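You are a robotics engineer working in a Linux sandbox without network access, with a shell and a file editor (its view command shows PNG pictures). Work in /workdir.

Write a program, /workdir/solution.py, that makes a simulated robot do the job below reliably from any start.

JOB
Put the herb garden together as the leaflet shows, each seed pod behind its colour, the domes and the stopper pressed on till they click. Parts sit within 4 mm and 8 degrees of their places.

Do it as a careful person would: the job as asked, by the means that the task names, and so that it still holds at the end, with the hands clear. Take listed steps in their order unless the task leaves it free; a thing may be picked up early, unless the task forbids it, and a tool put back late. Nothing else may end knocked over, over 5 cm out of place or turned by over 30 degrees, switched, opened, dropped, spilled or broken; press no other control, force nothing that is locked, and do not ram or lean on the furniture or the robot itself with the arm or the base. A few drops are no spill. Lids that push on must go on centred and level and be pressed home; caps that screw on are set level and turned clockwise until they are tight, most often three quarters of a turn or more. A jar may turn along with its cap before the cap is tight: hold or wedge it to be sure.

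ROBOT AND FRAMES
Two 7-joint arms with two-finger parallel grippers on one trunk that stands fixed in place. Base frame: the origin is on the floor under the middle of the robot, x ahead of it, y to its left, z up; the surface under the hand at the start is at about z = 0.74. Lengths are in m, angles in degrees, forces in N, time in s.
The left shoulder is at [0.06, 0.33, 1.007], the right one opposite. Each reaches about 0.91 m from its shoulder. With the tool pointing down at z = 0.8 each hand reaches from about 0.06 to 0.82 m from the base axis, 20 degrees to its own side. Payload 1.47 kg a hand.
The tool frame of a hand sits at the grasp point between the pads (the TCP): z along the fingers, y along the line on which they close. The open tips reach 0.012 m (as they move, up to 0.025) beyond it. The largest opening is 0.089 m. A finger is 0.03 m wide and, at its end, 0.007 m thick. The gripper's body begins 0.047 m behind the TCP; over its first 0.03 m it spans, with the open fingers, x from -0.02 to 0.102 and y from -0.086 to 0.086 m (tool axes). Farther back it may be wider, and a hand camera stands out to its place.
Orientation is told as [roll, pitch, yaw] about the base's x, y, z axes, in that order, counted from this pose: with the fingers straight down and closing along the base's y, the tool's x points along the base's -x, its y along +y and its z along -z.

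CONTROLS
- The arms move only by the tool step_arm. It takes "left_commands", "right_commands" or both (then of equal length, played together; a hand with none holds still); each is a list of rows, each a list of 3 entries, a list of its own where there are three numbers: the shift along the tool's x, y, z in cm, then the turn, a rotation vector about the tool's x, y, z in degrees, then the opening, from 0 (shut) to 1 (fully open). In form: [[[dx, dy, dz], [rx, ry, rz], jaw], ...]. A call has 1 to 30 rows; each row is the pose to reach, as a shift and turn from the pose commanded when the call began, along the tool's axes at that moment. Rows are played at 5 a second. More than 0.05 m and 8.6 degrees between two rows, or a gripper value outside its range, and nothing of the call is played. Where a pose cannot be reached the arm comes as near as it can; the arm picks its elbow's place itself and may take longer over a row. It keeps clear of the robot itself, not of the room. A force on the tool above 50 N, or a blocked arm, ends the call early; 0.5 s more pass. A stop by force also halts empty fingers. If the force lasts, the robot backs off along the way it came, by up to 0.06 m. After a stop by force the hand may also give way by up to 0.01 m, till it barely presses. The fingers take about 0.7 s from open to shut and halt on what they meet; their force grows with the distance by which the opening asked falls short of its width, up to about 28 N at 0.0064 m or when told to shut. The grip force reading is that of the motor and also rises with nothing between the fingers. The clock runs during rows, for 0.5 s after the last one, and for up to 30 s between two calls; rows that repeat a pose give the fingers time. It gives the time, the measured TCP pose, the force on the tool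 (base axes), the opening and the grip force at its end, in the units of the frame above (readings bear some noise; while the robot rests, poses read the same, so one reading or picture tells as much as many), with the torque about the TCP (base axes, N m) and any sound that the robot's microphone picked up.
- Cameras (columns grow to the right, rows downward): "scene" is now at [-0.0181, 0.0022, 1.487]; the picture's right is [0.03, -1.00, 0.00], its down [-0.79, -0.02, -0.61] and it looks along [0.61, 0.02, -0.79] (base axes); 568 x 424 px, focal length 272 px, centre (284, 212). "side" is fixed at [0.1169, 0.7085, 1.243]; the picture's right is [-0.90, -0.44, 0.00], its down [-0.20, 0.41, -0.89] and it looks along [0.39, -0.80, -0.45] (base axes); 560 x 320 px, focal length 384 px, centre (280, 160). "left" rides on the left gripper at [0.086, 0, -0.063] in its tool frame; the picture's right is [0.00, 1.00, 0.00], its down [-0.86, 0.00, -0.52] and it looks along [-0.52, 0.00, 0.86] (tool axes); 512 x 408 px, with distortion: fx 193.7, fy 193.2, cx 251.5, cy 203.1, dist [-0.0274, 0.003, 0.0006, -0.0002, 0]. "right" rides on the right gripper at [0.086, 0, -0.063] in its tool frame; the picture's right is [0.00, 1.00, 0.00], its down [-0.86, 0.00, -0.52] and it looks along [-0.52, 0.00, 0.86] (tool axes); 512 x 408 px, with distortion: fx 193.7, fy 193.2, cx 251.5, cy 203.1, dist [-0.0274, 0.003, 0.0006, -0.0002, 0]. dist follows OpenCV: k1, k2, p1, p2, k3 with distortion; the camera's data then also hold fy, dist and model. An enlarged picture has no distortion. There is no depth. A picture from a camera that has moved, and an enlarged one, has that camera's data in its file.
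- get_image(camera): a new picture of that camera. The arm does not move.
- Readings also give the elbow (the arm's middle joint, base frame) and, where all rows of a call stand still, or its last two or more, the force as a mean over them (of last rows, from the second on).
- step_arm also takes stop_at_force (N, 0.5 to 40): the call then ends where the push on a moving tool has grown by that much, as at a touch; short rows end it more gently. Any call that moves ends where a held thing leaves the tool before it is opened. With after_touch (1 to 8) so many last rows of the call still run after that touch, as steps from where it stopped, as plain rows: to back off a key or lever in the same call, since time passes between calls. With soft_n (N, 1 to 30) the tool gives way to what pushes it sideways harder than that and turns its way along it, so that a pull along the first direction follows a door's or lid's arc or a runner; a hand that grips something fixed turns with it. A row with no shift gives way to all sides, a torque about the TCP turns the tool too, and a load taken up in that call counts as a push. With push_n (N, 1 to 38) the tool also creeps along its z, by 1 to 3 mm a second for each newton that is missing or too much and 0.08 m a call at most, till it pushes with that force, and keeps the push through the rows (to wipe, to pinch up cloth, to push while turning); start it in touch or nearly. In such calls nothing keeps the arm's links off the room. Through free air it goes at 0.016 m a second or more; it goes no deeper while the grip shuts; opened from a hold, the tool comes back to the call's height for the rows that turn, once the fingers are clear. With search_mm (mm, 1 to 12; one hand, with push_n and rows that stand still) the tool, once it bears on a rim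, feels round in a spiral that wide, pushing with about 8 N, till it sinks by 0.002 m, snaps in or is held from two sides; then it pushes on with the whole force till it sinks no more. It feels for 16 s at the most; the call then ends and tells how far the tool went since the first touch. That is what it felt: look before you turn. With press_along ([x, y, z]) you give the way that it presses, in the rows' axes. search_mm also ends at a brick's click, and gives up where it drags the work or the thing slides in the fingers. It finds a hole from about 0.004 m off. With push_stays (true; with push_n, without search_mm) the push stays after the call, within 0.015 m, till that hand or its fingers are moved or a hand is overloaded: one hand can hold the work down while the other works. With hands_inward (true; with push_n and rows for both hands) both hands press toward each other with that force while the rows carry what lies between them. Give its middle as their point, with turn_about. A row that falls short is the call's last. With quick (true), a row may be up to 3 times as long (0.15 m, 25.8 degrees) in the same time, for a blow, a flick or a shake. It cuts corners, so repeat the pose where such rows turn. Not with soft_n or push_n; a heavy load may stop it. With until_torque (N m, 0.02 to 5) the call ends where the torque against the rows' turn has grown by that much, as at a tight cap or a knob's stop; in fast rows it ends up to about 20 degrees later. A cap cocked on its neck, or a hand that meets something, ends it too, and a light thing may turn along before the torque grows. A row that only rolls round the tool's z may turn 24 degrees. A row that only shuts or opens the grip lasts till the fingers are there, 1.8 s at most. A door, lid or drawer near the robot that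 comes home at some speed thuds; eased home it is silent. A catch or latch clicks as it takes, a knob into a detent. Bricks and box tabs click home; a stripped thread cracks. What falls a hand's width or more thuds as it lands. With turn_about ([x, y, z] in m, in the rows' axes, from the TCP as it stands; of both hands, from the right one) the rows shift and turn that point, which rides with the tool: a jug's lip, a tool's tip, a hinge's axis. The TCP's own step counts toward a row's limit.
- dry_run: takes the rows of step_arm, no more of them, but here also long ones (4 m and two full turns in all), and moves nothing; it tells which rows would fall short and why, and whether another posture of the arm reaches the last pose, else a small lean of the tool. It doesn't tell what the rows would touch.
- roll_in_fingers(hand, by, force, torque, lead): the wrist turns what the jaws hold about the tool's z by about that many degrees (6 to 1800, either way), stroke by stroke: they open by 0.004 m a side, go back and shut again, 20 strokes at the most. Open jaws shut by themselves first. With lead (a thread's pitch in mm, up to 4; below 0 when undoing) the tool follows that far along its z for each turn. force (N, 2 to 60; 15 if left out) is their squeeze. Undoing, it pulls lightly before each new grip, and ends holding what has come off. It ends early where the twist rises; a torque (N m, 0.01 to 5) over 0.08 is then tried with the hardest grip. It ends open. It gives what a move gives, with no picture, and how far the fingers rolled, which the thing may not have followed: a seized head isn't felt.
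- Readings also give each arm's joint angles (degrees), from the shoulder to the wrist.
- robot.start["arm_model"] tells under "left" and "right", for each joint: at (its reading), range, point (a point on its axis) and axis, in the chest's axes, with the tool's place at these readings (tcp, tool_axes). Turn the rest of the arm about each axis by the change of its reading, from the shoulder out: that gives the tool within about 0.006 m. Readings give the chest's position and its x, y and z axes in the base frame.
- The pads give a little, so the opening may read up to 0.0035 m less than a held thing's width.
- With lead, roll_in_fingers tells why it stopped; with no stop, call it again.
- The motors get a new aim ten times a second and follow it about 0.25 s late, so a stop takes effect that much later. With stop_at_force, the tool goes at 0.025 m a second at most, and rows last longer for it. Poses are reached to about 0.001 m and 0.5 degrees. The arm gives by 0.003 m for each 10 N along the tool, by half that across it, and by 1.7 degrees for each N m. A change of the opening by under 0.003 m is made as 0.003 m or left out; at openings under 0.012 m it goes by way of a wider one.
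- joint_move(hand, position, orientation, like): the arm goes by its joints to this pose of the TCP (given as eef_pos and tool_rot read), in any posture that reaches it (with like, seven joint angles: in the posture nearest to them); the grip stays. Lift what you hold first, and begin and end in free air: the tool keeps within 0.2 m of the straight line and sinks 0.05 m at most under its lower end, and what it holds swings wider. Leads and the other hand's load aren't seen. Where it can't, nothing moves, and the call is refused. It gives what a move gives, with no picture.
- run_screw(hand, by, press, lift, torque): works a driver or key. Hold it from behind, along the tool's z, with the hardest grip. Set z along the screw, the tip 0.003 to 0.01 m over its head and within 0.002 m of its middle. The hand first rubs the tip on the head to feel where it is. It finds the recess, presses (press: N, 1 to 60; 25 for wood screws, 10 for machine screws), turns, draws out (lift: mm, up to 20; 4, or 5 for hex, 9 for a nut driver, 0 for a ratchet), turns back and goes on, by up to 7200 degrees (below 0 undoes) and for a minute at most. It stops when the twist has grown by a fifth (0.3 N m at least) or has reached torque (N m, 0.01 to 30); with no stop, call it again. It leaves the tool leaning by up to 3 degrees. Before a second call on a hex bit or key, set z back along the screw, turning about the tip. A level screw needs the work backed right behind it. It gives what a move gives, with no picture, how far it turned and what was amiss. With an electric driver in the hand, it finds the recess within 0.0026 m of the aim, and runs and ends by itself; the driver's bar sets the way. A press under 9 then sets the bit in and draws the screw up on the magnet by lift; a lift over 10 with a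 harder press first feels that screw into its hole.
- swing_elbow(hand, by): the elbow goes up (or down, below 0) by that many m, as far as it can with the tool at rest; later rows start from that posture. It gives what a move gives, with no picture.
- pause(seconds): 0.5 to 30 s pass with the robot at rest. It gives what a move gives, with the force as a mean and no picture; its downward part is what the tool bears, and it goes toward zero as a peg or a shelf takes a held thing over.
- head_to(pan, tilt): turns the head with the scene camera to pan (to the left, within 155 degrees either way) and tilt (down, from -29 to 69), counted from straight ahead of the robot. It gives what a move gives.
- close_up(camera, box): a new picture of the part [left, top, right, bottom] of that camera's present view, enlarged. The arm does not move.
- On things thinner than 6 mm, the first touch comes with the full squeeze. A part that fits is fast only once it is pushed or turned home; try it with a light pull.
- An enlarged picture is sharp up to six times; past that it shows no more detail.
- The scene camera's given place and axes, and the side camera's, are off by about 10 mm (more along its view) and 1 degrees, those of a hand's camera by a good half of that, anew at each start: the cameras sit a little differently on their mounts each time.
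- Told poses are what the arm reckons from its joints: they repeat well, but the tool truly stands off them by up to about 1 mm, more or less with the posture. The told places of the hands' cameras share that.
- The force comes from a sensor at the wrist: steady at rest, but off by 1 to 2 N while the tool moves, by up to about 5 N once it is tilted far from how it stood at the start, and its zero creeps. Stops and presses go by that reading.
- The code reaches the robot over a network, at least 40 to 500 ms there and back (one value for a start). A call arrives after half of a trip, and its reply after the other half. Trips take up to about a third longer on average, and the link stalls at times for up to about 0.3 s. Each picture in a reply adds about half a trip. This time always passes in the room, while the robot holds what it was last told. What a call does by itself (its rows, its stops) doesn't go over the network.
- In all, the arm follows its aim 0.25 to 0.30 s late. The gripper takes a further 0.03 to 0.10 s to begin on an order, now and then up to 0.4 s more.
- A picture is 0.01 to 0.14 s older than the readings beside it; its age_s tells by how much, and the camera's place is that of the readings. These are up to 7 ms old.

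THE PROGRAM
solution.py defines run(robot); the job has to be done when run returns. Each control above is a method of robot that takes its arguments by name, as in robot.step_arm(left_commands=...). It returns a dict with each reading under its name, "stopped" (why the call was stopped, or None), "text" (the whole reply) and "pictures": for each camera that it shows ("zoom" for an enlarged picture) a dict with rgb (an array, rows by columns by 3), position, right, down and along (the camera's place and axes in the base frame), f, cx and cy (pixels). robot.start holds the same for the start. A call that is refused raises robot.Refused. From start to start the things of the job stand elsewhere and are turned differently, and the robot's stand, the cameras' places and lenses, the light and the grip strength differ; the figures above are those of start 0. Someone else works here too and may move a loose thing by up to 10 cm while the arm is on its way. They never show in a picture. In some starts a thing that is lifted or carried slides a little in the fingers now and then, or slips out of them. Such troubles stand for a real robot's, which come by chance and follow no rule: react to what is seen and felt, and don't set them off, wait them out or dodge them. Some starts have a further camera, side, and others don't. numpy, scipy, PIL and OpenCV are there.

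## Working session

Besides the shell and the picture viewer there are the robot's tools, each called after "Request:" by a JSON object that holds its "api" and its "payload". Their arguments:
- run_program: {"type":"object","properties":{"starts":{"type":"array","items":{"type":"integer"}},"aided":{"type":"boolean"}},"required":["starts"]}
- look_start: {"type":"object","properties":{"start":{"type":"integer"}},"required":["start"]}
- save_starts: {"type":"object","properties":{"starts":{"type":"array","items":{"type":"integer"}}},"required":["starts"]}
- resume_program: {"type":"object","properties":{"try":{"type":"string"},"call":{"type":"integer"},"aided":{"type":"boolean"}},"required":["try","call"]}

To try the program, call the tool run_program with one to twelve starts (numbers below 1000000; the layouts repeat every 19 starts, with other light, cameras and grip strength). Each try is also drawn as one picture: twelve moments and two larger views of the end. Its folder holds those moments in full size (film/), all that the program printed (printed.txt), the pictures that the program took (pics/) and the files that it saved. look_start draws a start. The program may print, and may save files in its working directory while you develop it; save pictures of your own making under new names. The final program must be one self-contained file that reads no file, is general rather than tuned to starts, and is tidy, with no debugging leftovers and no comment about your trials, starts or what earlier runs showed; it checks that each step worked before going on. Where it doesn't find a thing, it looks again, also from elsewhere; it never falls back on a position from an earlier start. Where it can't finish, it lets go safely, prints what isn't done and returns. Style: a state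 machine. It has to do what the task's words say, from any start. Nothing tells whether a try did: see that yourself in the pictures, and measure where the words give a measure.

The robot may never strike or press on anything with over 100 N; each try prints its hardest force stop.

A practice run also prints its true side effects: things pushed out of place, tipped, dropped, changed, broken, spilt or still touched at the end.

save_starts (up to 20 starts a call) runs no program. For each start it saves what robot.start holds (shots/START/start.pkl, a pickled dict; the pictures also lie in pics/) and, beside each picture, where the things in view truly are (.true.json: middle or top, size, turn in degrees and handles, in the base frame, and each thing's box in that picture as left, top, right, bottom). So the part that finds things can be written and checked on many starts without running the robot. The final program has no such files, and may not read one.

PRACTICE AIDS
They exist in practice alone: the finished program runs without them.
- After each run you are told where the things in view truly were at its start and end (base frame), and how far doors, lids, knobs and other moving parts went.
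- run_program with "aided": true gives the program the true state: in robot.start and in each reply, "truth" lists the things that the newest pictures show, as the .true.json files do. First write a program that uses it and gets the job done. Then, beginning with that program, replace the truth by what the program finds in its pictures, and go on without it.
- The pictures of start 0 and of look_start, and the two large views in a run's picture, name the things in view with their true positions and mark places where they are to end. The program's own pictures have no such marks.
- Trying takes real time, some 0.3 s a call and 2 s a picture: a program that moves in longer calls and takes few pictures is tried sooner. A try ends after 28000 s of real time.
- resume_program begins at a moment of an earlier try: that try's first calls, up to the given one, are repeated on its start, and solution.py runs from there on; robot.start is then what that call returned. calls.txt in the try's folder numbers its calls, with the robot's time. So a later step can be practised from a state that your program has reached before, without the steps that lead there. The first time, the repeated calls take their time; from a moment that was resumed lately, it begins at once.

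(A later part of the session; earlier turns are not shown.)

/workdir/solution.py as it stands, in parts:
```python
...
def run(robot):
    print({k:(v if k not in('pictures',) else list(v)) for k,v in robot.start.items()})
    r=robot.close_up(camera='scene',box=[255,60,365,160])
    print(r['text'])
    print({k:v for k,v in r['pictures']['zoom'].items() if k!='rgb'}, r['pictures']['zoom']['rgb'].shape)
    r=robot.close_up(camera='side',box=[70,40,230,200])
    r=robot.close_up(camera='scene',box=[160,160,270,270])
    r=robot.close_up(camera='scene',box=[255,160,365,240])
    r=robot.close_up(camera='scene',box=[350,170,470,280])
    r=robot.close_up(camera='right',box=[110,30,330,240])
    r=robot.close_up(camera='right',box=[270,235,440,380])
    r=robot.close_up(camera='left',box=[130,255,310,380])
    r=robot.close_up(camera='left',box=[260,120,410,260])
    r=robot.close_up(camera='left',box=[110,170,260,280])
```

View /workdir/runs/002_start0/pics/001_zoom.png

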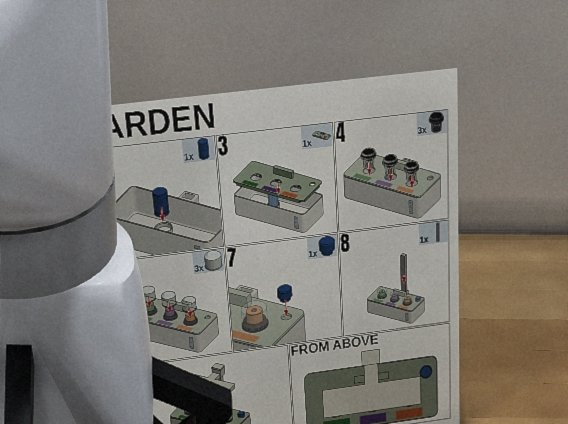

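View /workdir/runs/002_start0/pics/002_zoom.png

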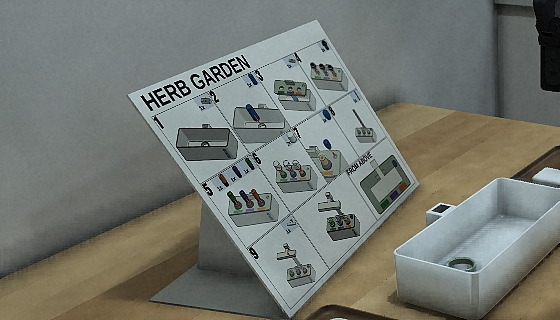

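View /workdir/runs/002_start0/pics/006_zoom.png

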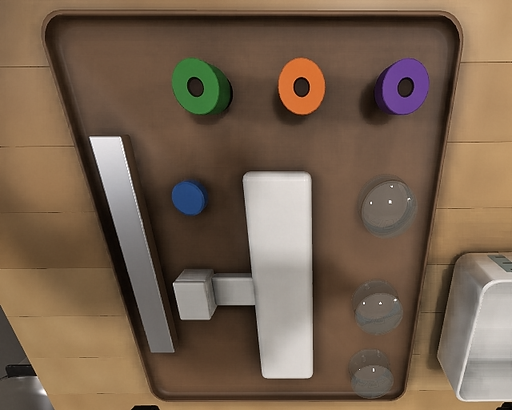

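View /workdir/runs/002_start0/film.png

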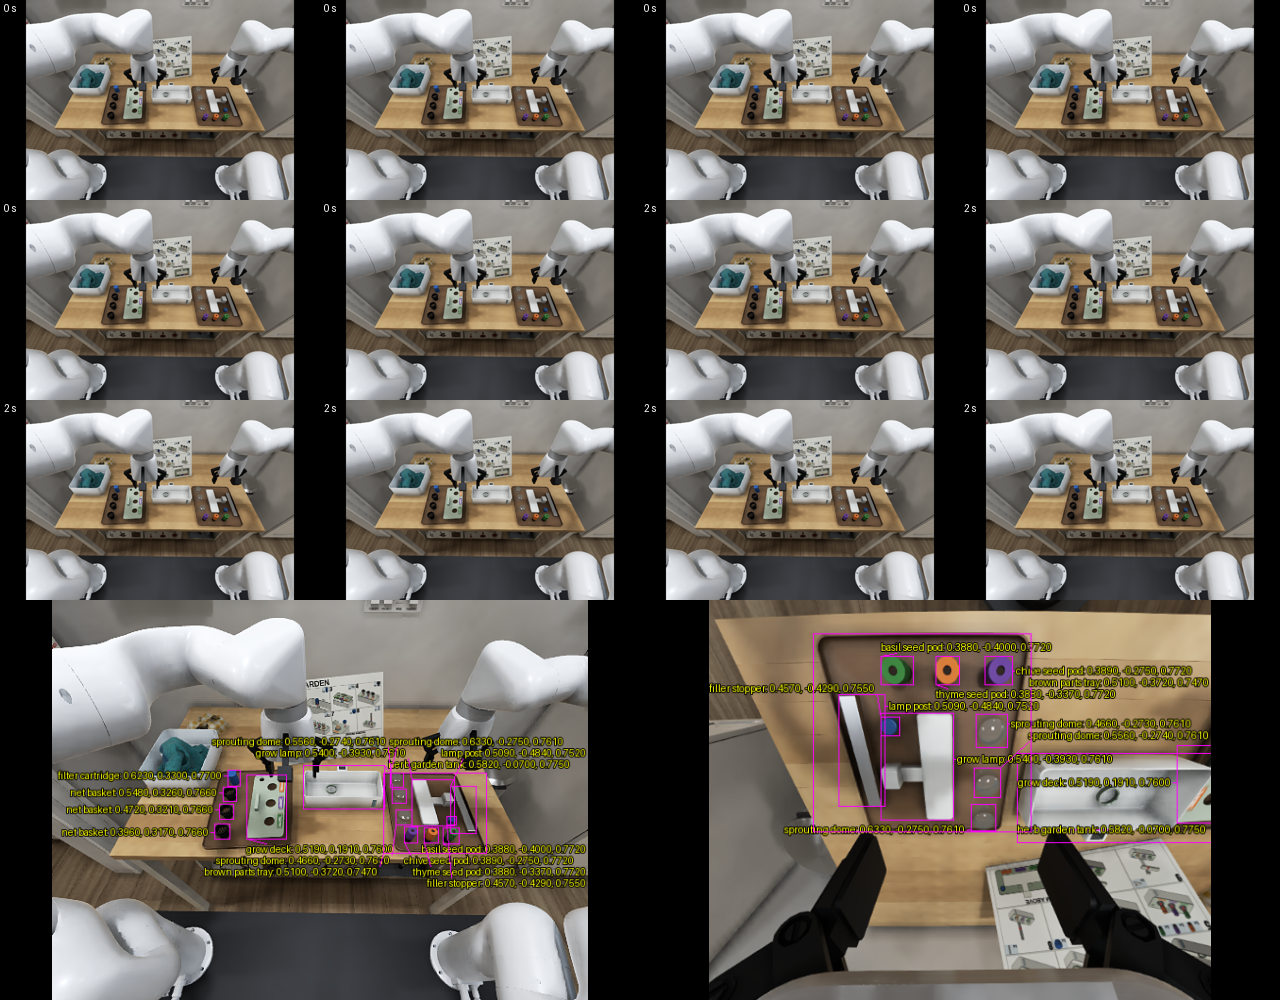

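```bash
cd /workdir; cat > ov.py <<'E'
import pickle, json, numpy as np, cv2, glob
ims=[]
for s in range(19):
    d=pickle.load(open(f'shots/{s}/start.pkl','rb'))
    im=d['pictures']['scene']['rgb']
    print(s, list(d['pictures']), im.shape, d['left_eef_pos'], d['right_eef_pos'], d['left_tool_rot'], d['right_tool_rot'],d['chest position'], d['head pan, tilt'])
    T={}
    for f in glob.glob(f'shots/{s}/pics/*.true.json'):
        for t in json.load(open(f))['things']:
            T[(t['name'],tuple(t['centre']))]=t
    for k in sorted(T):
        t=T[k]; print('   ',t['name'],t['centre'],t['size'],t['yaw'],t.get('tilt'),t.get('foot_top_z'))
    im=im.copy(); cv2.putText(im,str(s),(5,25),0,1,(255,0,0),2)
    ims.append(im)
ims.append(ims[0]*0)
for k in range(0,20,6):
    g=(ims[k:k+6]+[ims[0]*0]*6)[:6]
    cv2.imwrite(f'pics/ov{k//6}.png',np.vstack([np.hstack(g[:3]),np.hstack(g[3:])])[...,::-1])
E
python3 ov.py > ov.txt; grep -v '^   ' ov.txt; sed -n 1,75p ov.txt
```

```text
0 ['scene', 'right', 'left', 'side'] (424, 568, 3) [0.3857, 0.068, 1.0635] [0.4814, -0.3258, 1.0003] [0.1, 0.2, 0.2] [0.3, 0.1, -0.1] [0.0, 0.0001, 1.0072] [1.5, 52.4]
1 ['scene', 'right', 'left', 'side'] (424, 568, 3) [0.4032, 0.2275, 1.1003] [0.447, -0.1201, 1.05] [0.0, -0.1, 0.0] [0.0, 0.0, -0.1] [0.0, -0.0002, 1.007] [10.6, 53.3]
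2 ['scene', 'right', 'left', 'side'] (424, 568, 3) [0.3651, 0.1415, 1.1024] [0.4256, -0.1826, 1.0075] [0.0, 0.0, -0.1] [0.0, 0.0, -0.1] [-0.0001, -0.0001, 1.0067] [8.2, 44.5]
3 ['scene', 'right', 'left', 'side'] (424, 568, 3) [0.3962, 0.239, 1.1031] [0.4325, -0.1644, 1.0365] [0.0, 0.0, -0.1] [0.0, 0.0, 0.0] [0.0001, 0.0001, 1.007] [8.0, 53.7]
4 ['scene', 'right', 'left', 'side'] (424, 568, 3) [0.3762, 0.1117, 1.0807] [0.4109, -0.2142, 1.0352] [-0.1, -0.1, 0.0] [-0.1, 0.0, -0.2] [0.0002, -0.0, 1.0072] [0.2, 53.3]
5 ['scene', 'right', 'left', 'side'] (424, 568, 3) [0.3802, 0.0937, 1.094] [0.4976, -0.3208, 1.0394] [0.0, -0.1, 0.0] [0.0, 0.0, 0.0] [-0.0, 0.0, 1.0071] [2.8, 52.6]
6 ['scene', 'right', 'left', 'side'] (424, 568, 3) [0.3879, 0.0522, 1.0733] [0.4766, -0.3629, 1.0465] [-0.1, 0.0, -0.1] [0.0, 0.0, 0.0] [0.0001, -0.0, 1.007] [-11.7, 54.1]
7 ['scene', 'right', 'left', 'side'] (424, 568, 3) [0.3654, 0.1413, 1.0818] [0.385, -0.2578, 1.0613] [0.0, 0.0, 0.0] [-0.1, -0.1, -0.1] [0.0001, 0.0, 1.0069] [2.2, 51.3]
8 ['scene', 'right', 'left', 'side'] (424, 568, 3) [0.3879, 0.0574, 1.0852] [0.3725, -0.2744, 1.0959] [0.0, 0.1, 0.0] [0.0, 0.0, 0.0] [0.0002, -0.0001, 1.007] [-7.5, 52.2]
9 ['scene', 'right', 'left', 'side'] (424, 568, 3) [0.4406, 0.1404, 1.0145] [0.4022, -0.229, 1.0356] [0.0, 0.0, -0.1] [0.0, 0.0, -0.1] [-0.0002, 0.0001, 1.0069] [-0.2, 53.9]
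10 ['scene', 'right', 'left', 'side'] (424, 568, 3) [0.4625, 0.0172, 1.0556] [0.4087, -0.4012, 1.0792] [0.0, 0.0, 0.0] [0.0, 0.0, 0.0] [-0.0, 0.0001, 1.007] [-7.5, 53.0]
11 ['scene', 'right', 'left', 'side'] (424, 568, 3) [0.449, 0.1132, 0.9959] [0.3528, -0.1696, 1.1025] [0.0, 0.0, 0.0] [0.0, 0.0, 0.0] [-0.0003, 0.0001, 1.0069] [-0.6, 54.0]
12 ['scene', 'right', 'left', 'side'] (424, 568, 3) [0.3781, 0.1012, 1.0619] [0.3888, -0.2507, 1.0696] [0.0, -0.1, -0.1] [-0.1, 0.0, 0.0] [-0.0001, -0.0, 1.007] [2.6, 53.4]
13 ['scene', 'right', 'left', 'side'] (424, 568, 3) [0.4606, 0.0445, 0.976] [0.4492, -0.4116, 1.0145] [0.0, 0.0, 0.0] [-0.1, -0.1, 0.0] [-0.0001, 0.0002, 1.007] [-1.1, 53.9]
14 ['scene', 'right', 'left', 'side'] (424, 568, 3) [0.4198, 0.1945, 1.0439] [0.4023, -0.2289, 1.1064] [0.0, 0.0, 0.0] [0.0, -0.2, -0.2] [-0.0001, 0.0001, 1.0071] [2.9, 49.8]
15 ['scene', 'right', 'left', 'side'] (424, 568, 3) [0.369, 0.1303, 1.0744] [0.381, -0.2625, 1.0825] [0.0, -0.1, -0.3] [0.0, -0.1, 0.0] [-0.0, 0.0, 1.0068] [2.8, 49.6]
16 ['scene', 'right', 'left', 'side'] (424, 568, 3) [0.3619, 0.15, 1.1018] [0.4522, -0.2323, 1.0118] [0.0, 0.0, 0.0] [-0.1, 0.0, -0.2] [0.0, 0.0, 1.0071] [-2.2, 53.5]
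17 ['scene', 'right', 'left', 'side'] (424, 568, 3) [0.3565, 0.1608, 1.0977] [0.4365, -0.1533, 1.0345] [0.0, -0.1, -0.2] [0.0, 0.0, 0.0] [0.0, 0.0001, 1.0071] [9.1, 54.2]
18 ['scene', 'right', 'left', 'side'] (424, 568, 3) [0.4253, 0.1812, 1.0053] [0.4383, -0.1484, 1.0222] [0.0, 0.0, -0.2] [0.0, 0.0, 0.0] [0.0002, -0.0, 1.007] [4.1, 44.0]
0 ['scene', 'right', 'left', 'side'] (424, 568, 3) [0.3857, 0.068, 1.0635] [0.4814, -0.3258, 1.0003] [0.1, 0.2, 0.2] [0.3, 0.1, -0.1] [0.0, 0.0001, 1.0072] [1.5, 52.4]
    basil seed pod [0.388, -0.4, 0.772] [0.028, 0.028, 0.056] -91.0 0 [0.744, 0.8]
    brown parts tray [0.51, -0.372, 0.747] [0.28, 0.33, 0.014] -91.0 0 [0.74, 0.754]
    chive seed pod [0.389, -0.275, 0.772] [0.028, 0.028, 0.056] -91.0 0 [0.744, 0.8]
    filler stopper [0.457, -0.429, 0.755] [0.025, 0.025, 0.022] -91.0 0 [0.744, 0.765]
    filter cartridge [0.623, 0.33, 0.77] [0.032, 0.032, 0.052] -87.0 0 [0.744, 0.796]
    grow deck [0.519, 0.191, 0.76] [0.27, 0.118, 0.032] 3.0 0 [0.744, 0.776]
    grow lamp [0.54, -0.393, 0.761] [0.2, 0.118, 0.034] 179.0 0 [0.744, 0.778]
    herb garden tank [0.582, -0.07, 0.775] [0.27, 0.147, 0.07] -90.0 0 [0.74, 0.81]
    lamp post [0.509, -0.484, 0.752] [0.024, 0.016, 0.19] -91.0 90 [0.744, 0.76]
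    net basket [0.396, 0.317, 0.766] [0.045, 0.045, 0.044] -87.0 0 [0.744, 0.788]
    net basket [0.472, 0.321, 0.766] [0.045, 0.045, 0.044] -87.0 0 [0.744, 0.788]
    net basket [0.548, 0.326, 0.766] [0.045, 0.045, 0.044] -87.0 0 [0.744, 0.788]
    sprouting dome [0.466, -0.273, 0.761] [0.044, 0.044, 0.034] -91.0 0 [0.744, 0.778]
    sprouting dome [0.556, -0.274, 0.761] [0.044, 0.044, 0.034] -91.0 0 [0.744, 0.778]
    sprouting dome [0.633, -0.275, 0.761] [0.044, 0.044, 0.034] -91.0 0 [0.744, 0.778]
    thyme seed pod [0.388, -0.337, 0.772] [0.028, 0.028, 0.056] -91.0 0 [0.744, 0.8]
1 ['scene', 'right', 'left', 'side'] (424, 568, 3) [0.4032, 0.2275, 1.1003] [0.447, -0.1201, 1.05] [0.0, -0.1, 0.0] [0.0, 0.0, -0.1] [0.0, -0.0002, 1.007] [10.6, 53.3]
    basil seed pod [0.411, -0.224, 0.772] [0.028, 0.028, 0.056] -85.0 0 [0.744, 0.8]
    brown parts tray [0.53, -0.183, 0.747] [0.28, 0.33, 0.014] -85.0 0 [0.74, 0.754]
    chive seed pod [0.4, -0.099, 0.772] [0.028, 0.028, 0.056] -85.0 0 [0.744, 0.8]
    filler stopper [0.483, -0.245, 0.755] [0.025, 0.025, 0.022] -85.0 0 [0.744, 0.765]
    filter cartridge [0.649, 0.527, 0.77] [0.032, 0.032, 0.052] -88.0 0 [0.744, 0.796]
    grow deck [0.541, 0.39, 0.76] [0.27, 0.118, 0.032] 2.0 0 [0.744, 0.776]
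    grow lamp [0.562, -0.201, 0.761] [0.2, 0.118, 0.034] -175.0 0 [0.744, 0.778]
    herb garden tank [0.504, 0.152, 0.775] [0.27, 0.147, 0.07] 22.0 0 [0.74, 0.81]
    lamp post [0.54, -0.294, 0.752] [0.024, 0.016, 0.19] -85.0 90 [0.744, 0.76]
    net basket [0.422, 0.519, 0.766] [0.045, 0.045, 0.044] -88.0 0 [0.744, 0.788]
    net basket [0.498, 0.522, 0.766] [0.045, 0.045, 0.044] -88.0 0 [0.744, 0.788]
    net basket [0.574, 0.524, 0.766] [0.045, 0.045, 0.044] -88.0 0 [0.744, 0.788]
    sprouting dome [0.476, -0.089, 0.761] [0.044, 0.044, 0.034] -85.0 0 [0.744, 0.778]
    sprouting dome [0.566, -0.081, 0.761] [0.044, 0.044, 0.034] -85.0 0 [0.744, 0.778]
    sprouting dome [0.643, -0.074, 0.761] [0.044, 0.044, 0.034] -85.0 0 [0.744, 0.778]
    thyme seed pod [0.406, -0.161, 0.772] [0.028, 0.028, 0.056] -85.0 0 [0.744, 0.8]
2 ['scene', 'right', 'left', 'side'] (424, 568, 3) [0.3651, 0.1415, 1.1024] [0.4256, -0.1826, 1.0075] [0.0, 0.0, -0.1] [0.0, 0.0, -0.1] [-0.0001, -0.0001, 1.0067] [8.2, 44.5]
    basil seed pod [0.409, -0.255, 0.772] [0.028, 0.028, 0.056] -90.0 0 [0.744, 0.8]
    brown parts tray [0.531, -0.225, 0.747] [0.28, 0.33, 0.014] -90.0 0 [0.74, 0.754]
    chive seed pod [0.41, -0.13, 0.772] [0.028, 0.028, 0.056] -90.0 0 [0.744, 0.8]
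    filler stopper [0.479, -0.283, 0.755] [0.025, 0.025, 0.022] -90.0 0 [0.744, 0.765]
    filter cartridge [0.633, 0.459, 0.77] [0.032, 0.032, 0.052] -94.0 0 [0.744, 0.796]
    grow deck [0.512, 0.334, 0.76] [0.27, 0.118, 0.032] -4.0 0 [0.744, 0.776]
    grow lamp [0.561, -0.246, 0.761] [0.2, 0.118, 0.034] 180.0 0 [0.744, 0.778]
    herb garden tank [0.529, 0.104, 0.775] [0.27, 0.147, 0.07] 166.0 0 [0.74, 0.81]
    lamp post [0.531, -0.337, 0.752] [0.024, 0.016, 0.19] -90.0 90 [0.744, 0.76]
    net basket [0.406, 0.475, 0.766] [0.045, 0.045, 0.044] -94.0 0 [0.744, 0.788]
    net basket [0.482, 0.469, 0.766] [0.045, 0.045, 0.044] -94.0 0 [0.744, 0.788]
    net basket [0.558, 0.464, 0.766] [0.045, 0.045, 0.044] -94.0 0 [0.744, 0.788]
    sprouting dome [0.499, -0.138, 0.761] [0.044, 0.044, 0.034] -22.0 0 [0.744, 0.778]
    sprouting dome [0.577, -0.127, 0.761] [0.044, 0.044, 0.034] -90.0 0 [0.744, 0.778]
    sprouting dome [0.654, -0.127, 0.761] [0.044, 0.044, 0.034] -90.0 0 [0.744, 0.778]
    thyme seed pod [0.41, -0.192, 0.772] [0.028, 0.028, 0.056] -90.0 0 [0.744, 0.8]
3 ['scene', 'right', 'left', 'side'] (424, 568, 3) [0.3962, 0.239, 1.1031] [0.4325, -0.1644, 1.0365] [0.0, 0.0, -0.1] [0.0, 0.0, 0.0] [0.0001, 0.0001, 1.007] [8.0, 53.7]
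    basil seed pod [0.418, -0.25, 0.772] [0.028, 0.028, 0.056] -82.0 0 [0.744, 0.8]
    brown parts tray [0.535, -0.203, 0.747] [0.28, 0.33, 0.014] -82.0 0 [0.74, 0.754]
    chive seed pod [0.4, -0.126, 0.772] [0.028, 0.028, 0.056] -82.0 0 [0.744, 0.8]
    filler stopper [0.491, -0.268, 0.755] [0.025, 0.025, 0.022] -82.0 0 [0.744, 0.765]
    filter cartridge [0.653, 0.459, 0.77] [0.032, 0.032, 0.052] -92.0 0 [0.744, 0.796]
    grow deck [0.536, 0.331, 0.76] [0.27, 0.118, 0.032] -2.0 0 [0.744, 0.776]
    grow lamp [0.567, -0.219, 0.761] [0.2, 0.118, 0.034] -172.0 0 [0.744, 0.778]
    herb garden tank [0.513, 0.099, 0.775] [0.27, 0.147, 0.07] 178.0 0 [0.74, 0.81]
    lamp post [0.551, -0.313, 0.752] [0.024, 0.016, 0.19] -82.0 90 [0.744, 0.76]
    net basket [0.426, 0.468, 0.766] [0.045, 0.045, 0.044] -92.0 0 [0.744, 0.788]
    net basket [0.502, 0.465, 0.766] [0.045, 0.045, 0.044] -92.0 0 [0.744, 0.788]
    net basket [0.578, 0.462, 0.766] [0.045, 0.045, 0.044] -92.0 0 [0.744, 0.788]
    sprouting dome [0.461, -0.107, 0.761] [0.044, 0.044, 0.034] -167.0 0 [0.744, 0.778]
    sprouting dome [0.565, -0.099, 0.761] [0.044, 0.044, 0.034] -82.0 0 [0.744, 0.778]
    sprouting dome [0.641, -0.088, 0.761] [0.044, 0.044, 0.034] -82.0 0 [0.744, 0.778]
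    thyme seed pod [0.409, -0.188, 0.772] [0.028, 0.028, 0.056] -82.0 0 [0.744, 0.8]
4 ['scene', 'right', 'left', 'side'] (424, 568, 3) [0.3762, 0.1117, 1.0807] [0.4109, -0.2142, 1.0352] [-0.1, -0.1, 0.0] [-0.1, 0.0, -0.2] [0.0002, -0.0, 1.0072] [0.2, 53.3]
    basil seed pod [0.434, -0.293, 0.772] [0.028, 0.028, 0.056] -90.0 0 [0.744, 0.8]
    brown parts tray [0.556, -0.262, 0.747] [0.28, 0.33, 0.014] -90.0 0 [0.74, 0.754]
    chive seed pod [0.433, -0.168, 0.772] [0.028, 0.028, 0.056] -90.0 0 [0.744, 0.8]
    filler stopper [0.504, -0.32, 0.755] [0.025, 0.025, 0.022] -90.0 0 [0.744, 0.765]
    filter cartridge [0.667, 0.444, 0.77] [0.032, 0.032, 0.052] -89.0 0 [0.744, 0.796]
    grow deck [0.558, 0.308, 0.76] [0.27, 0.118, 0.032] 1.0 0 [0.744, 0.776]
```

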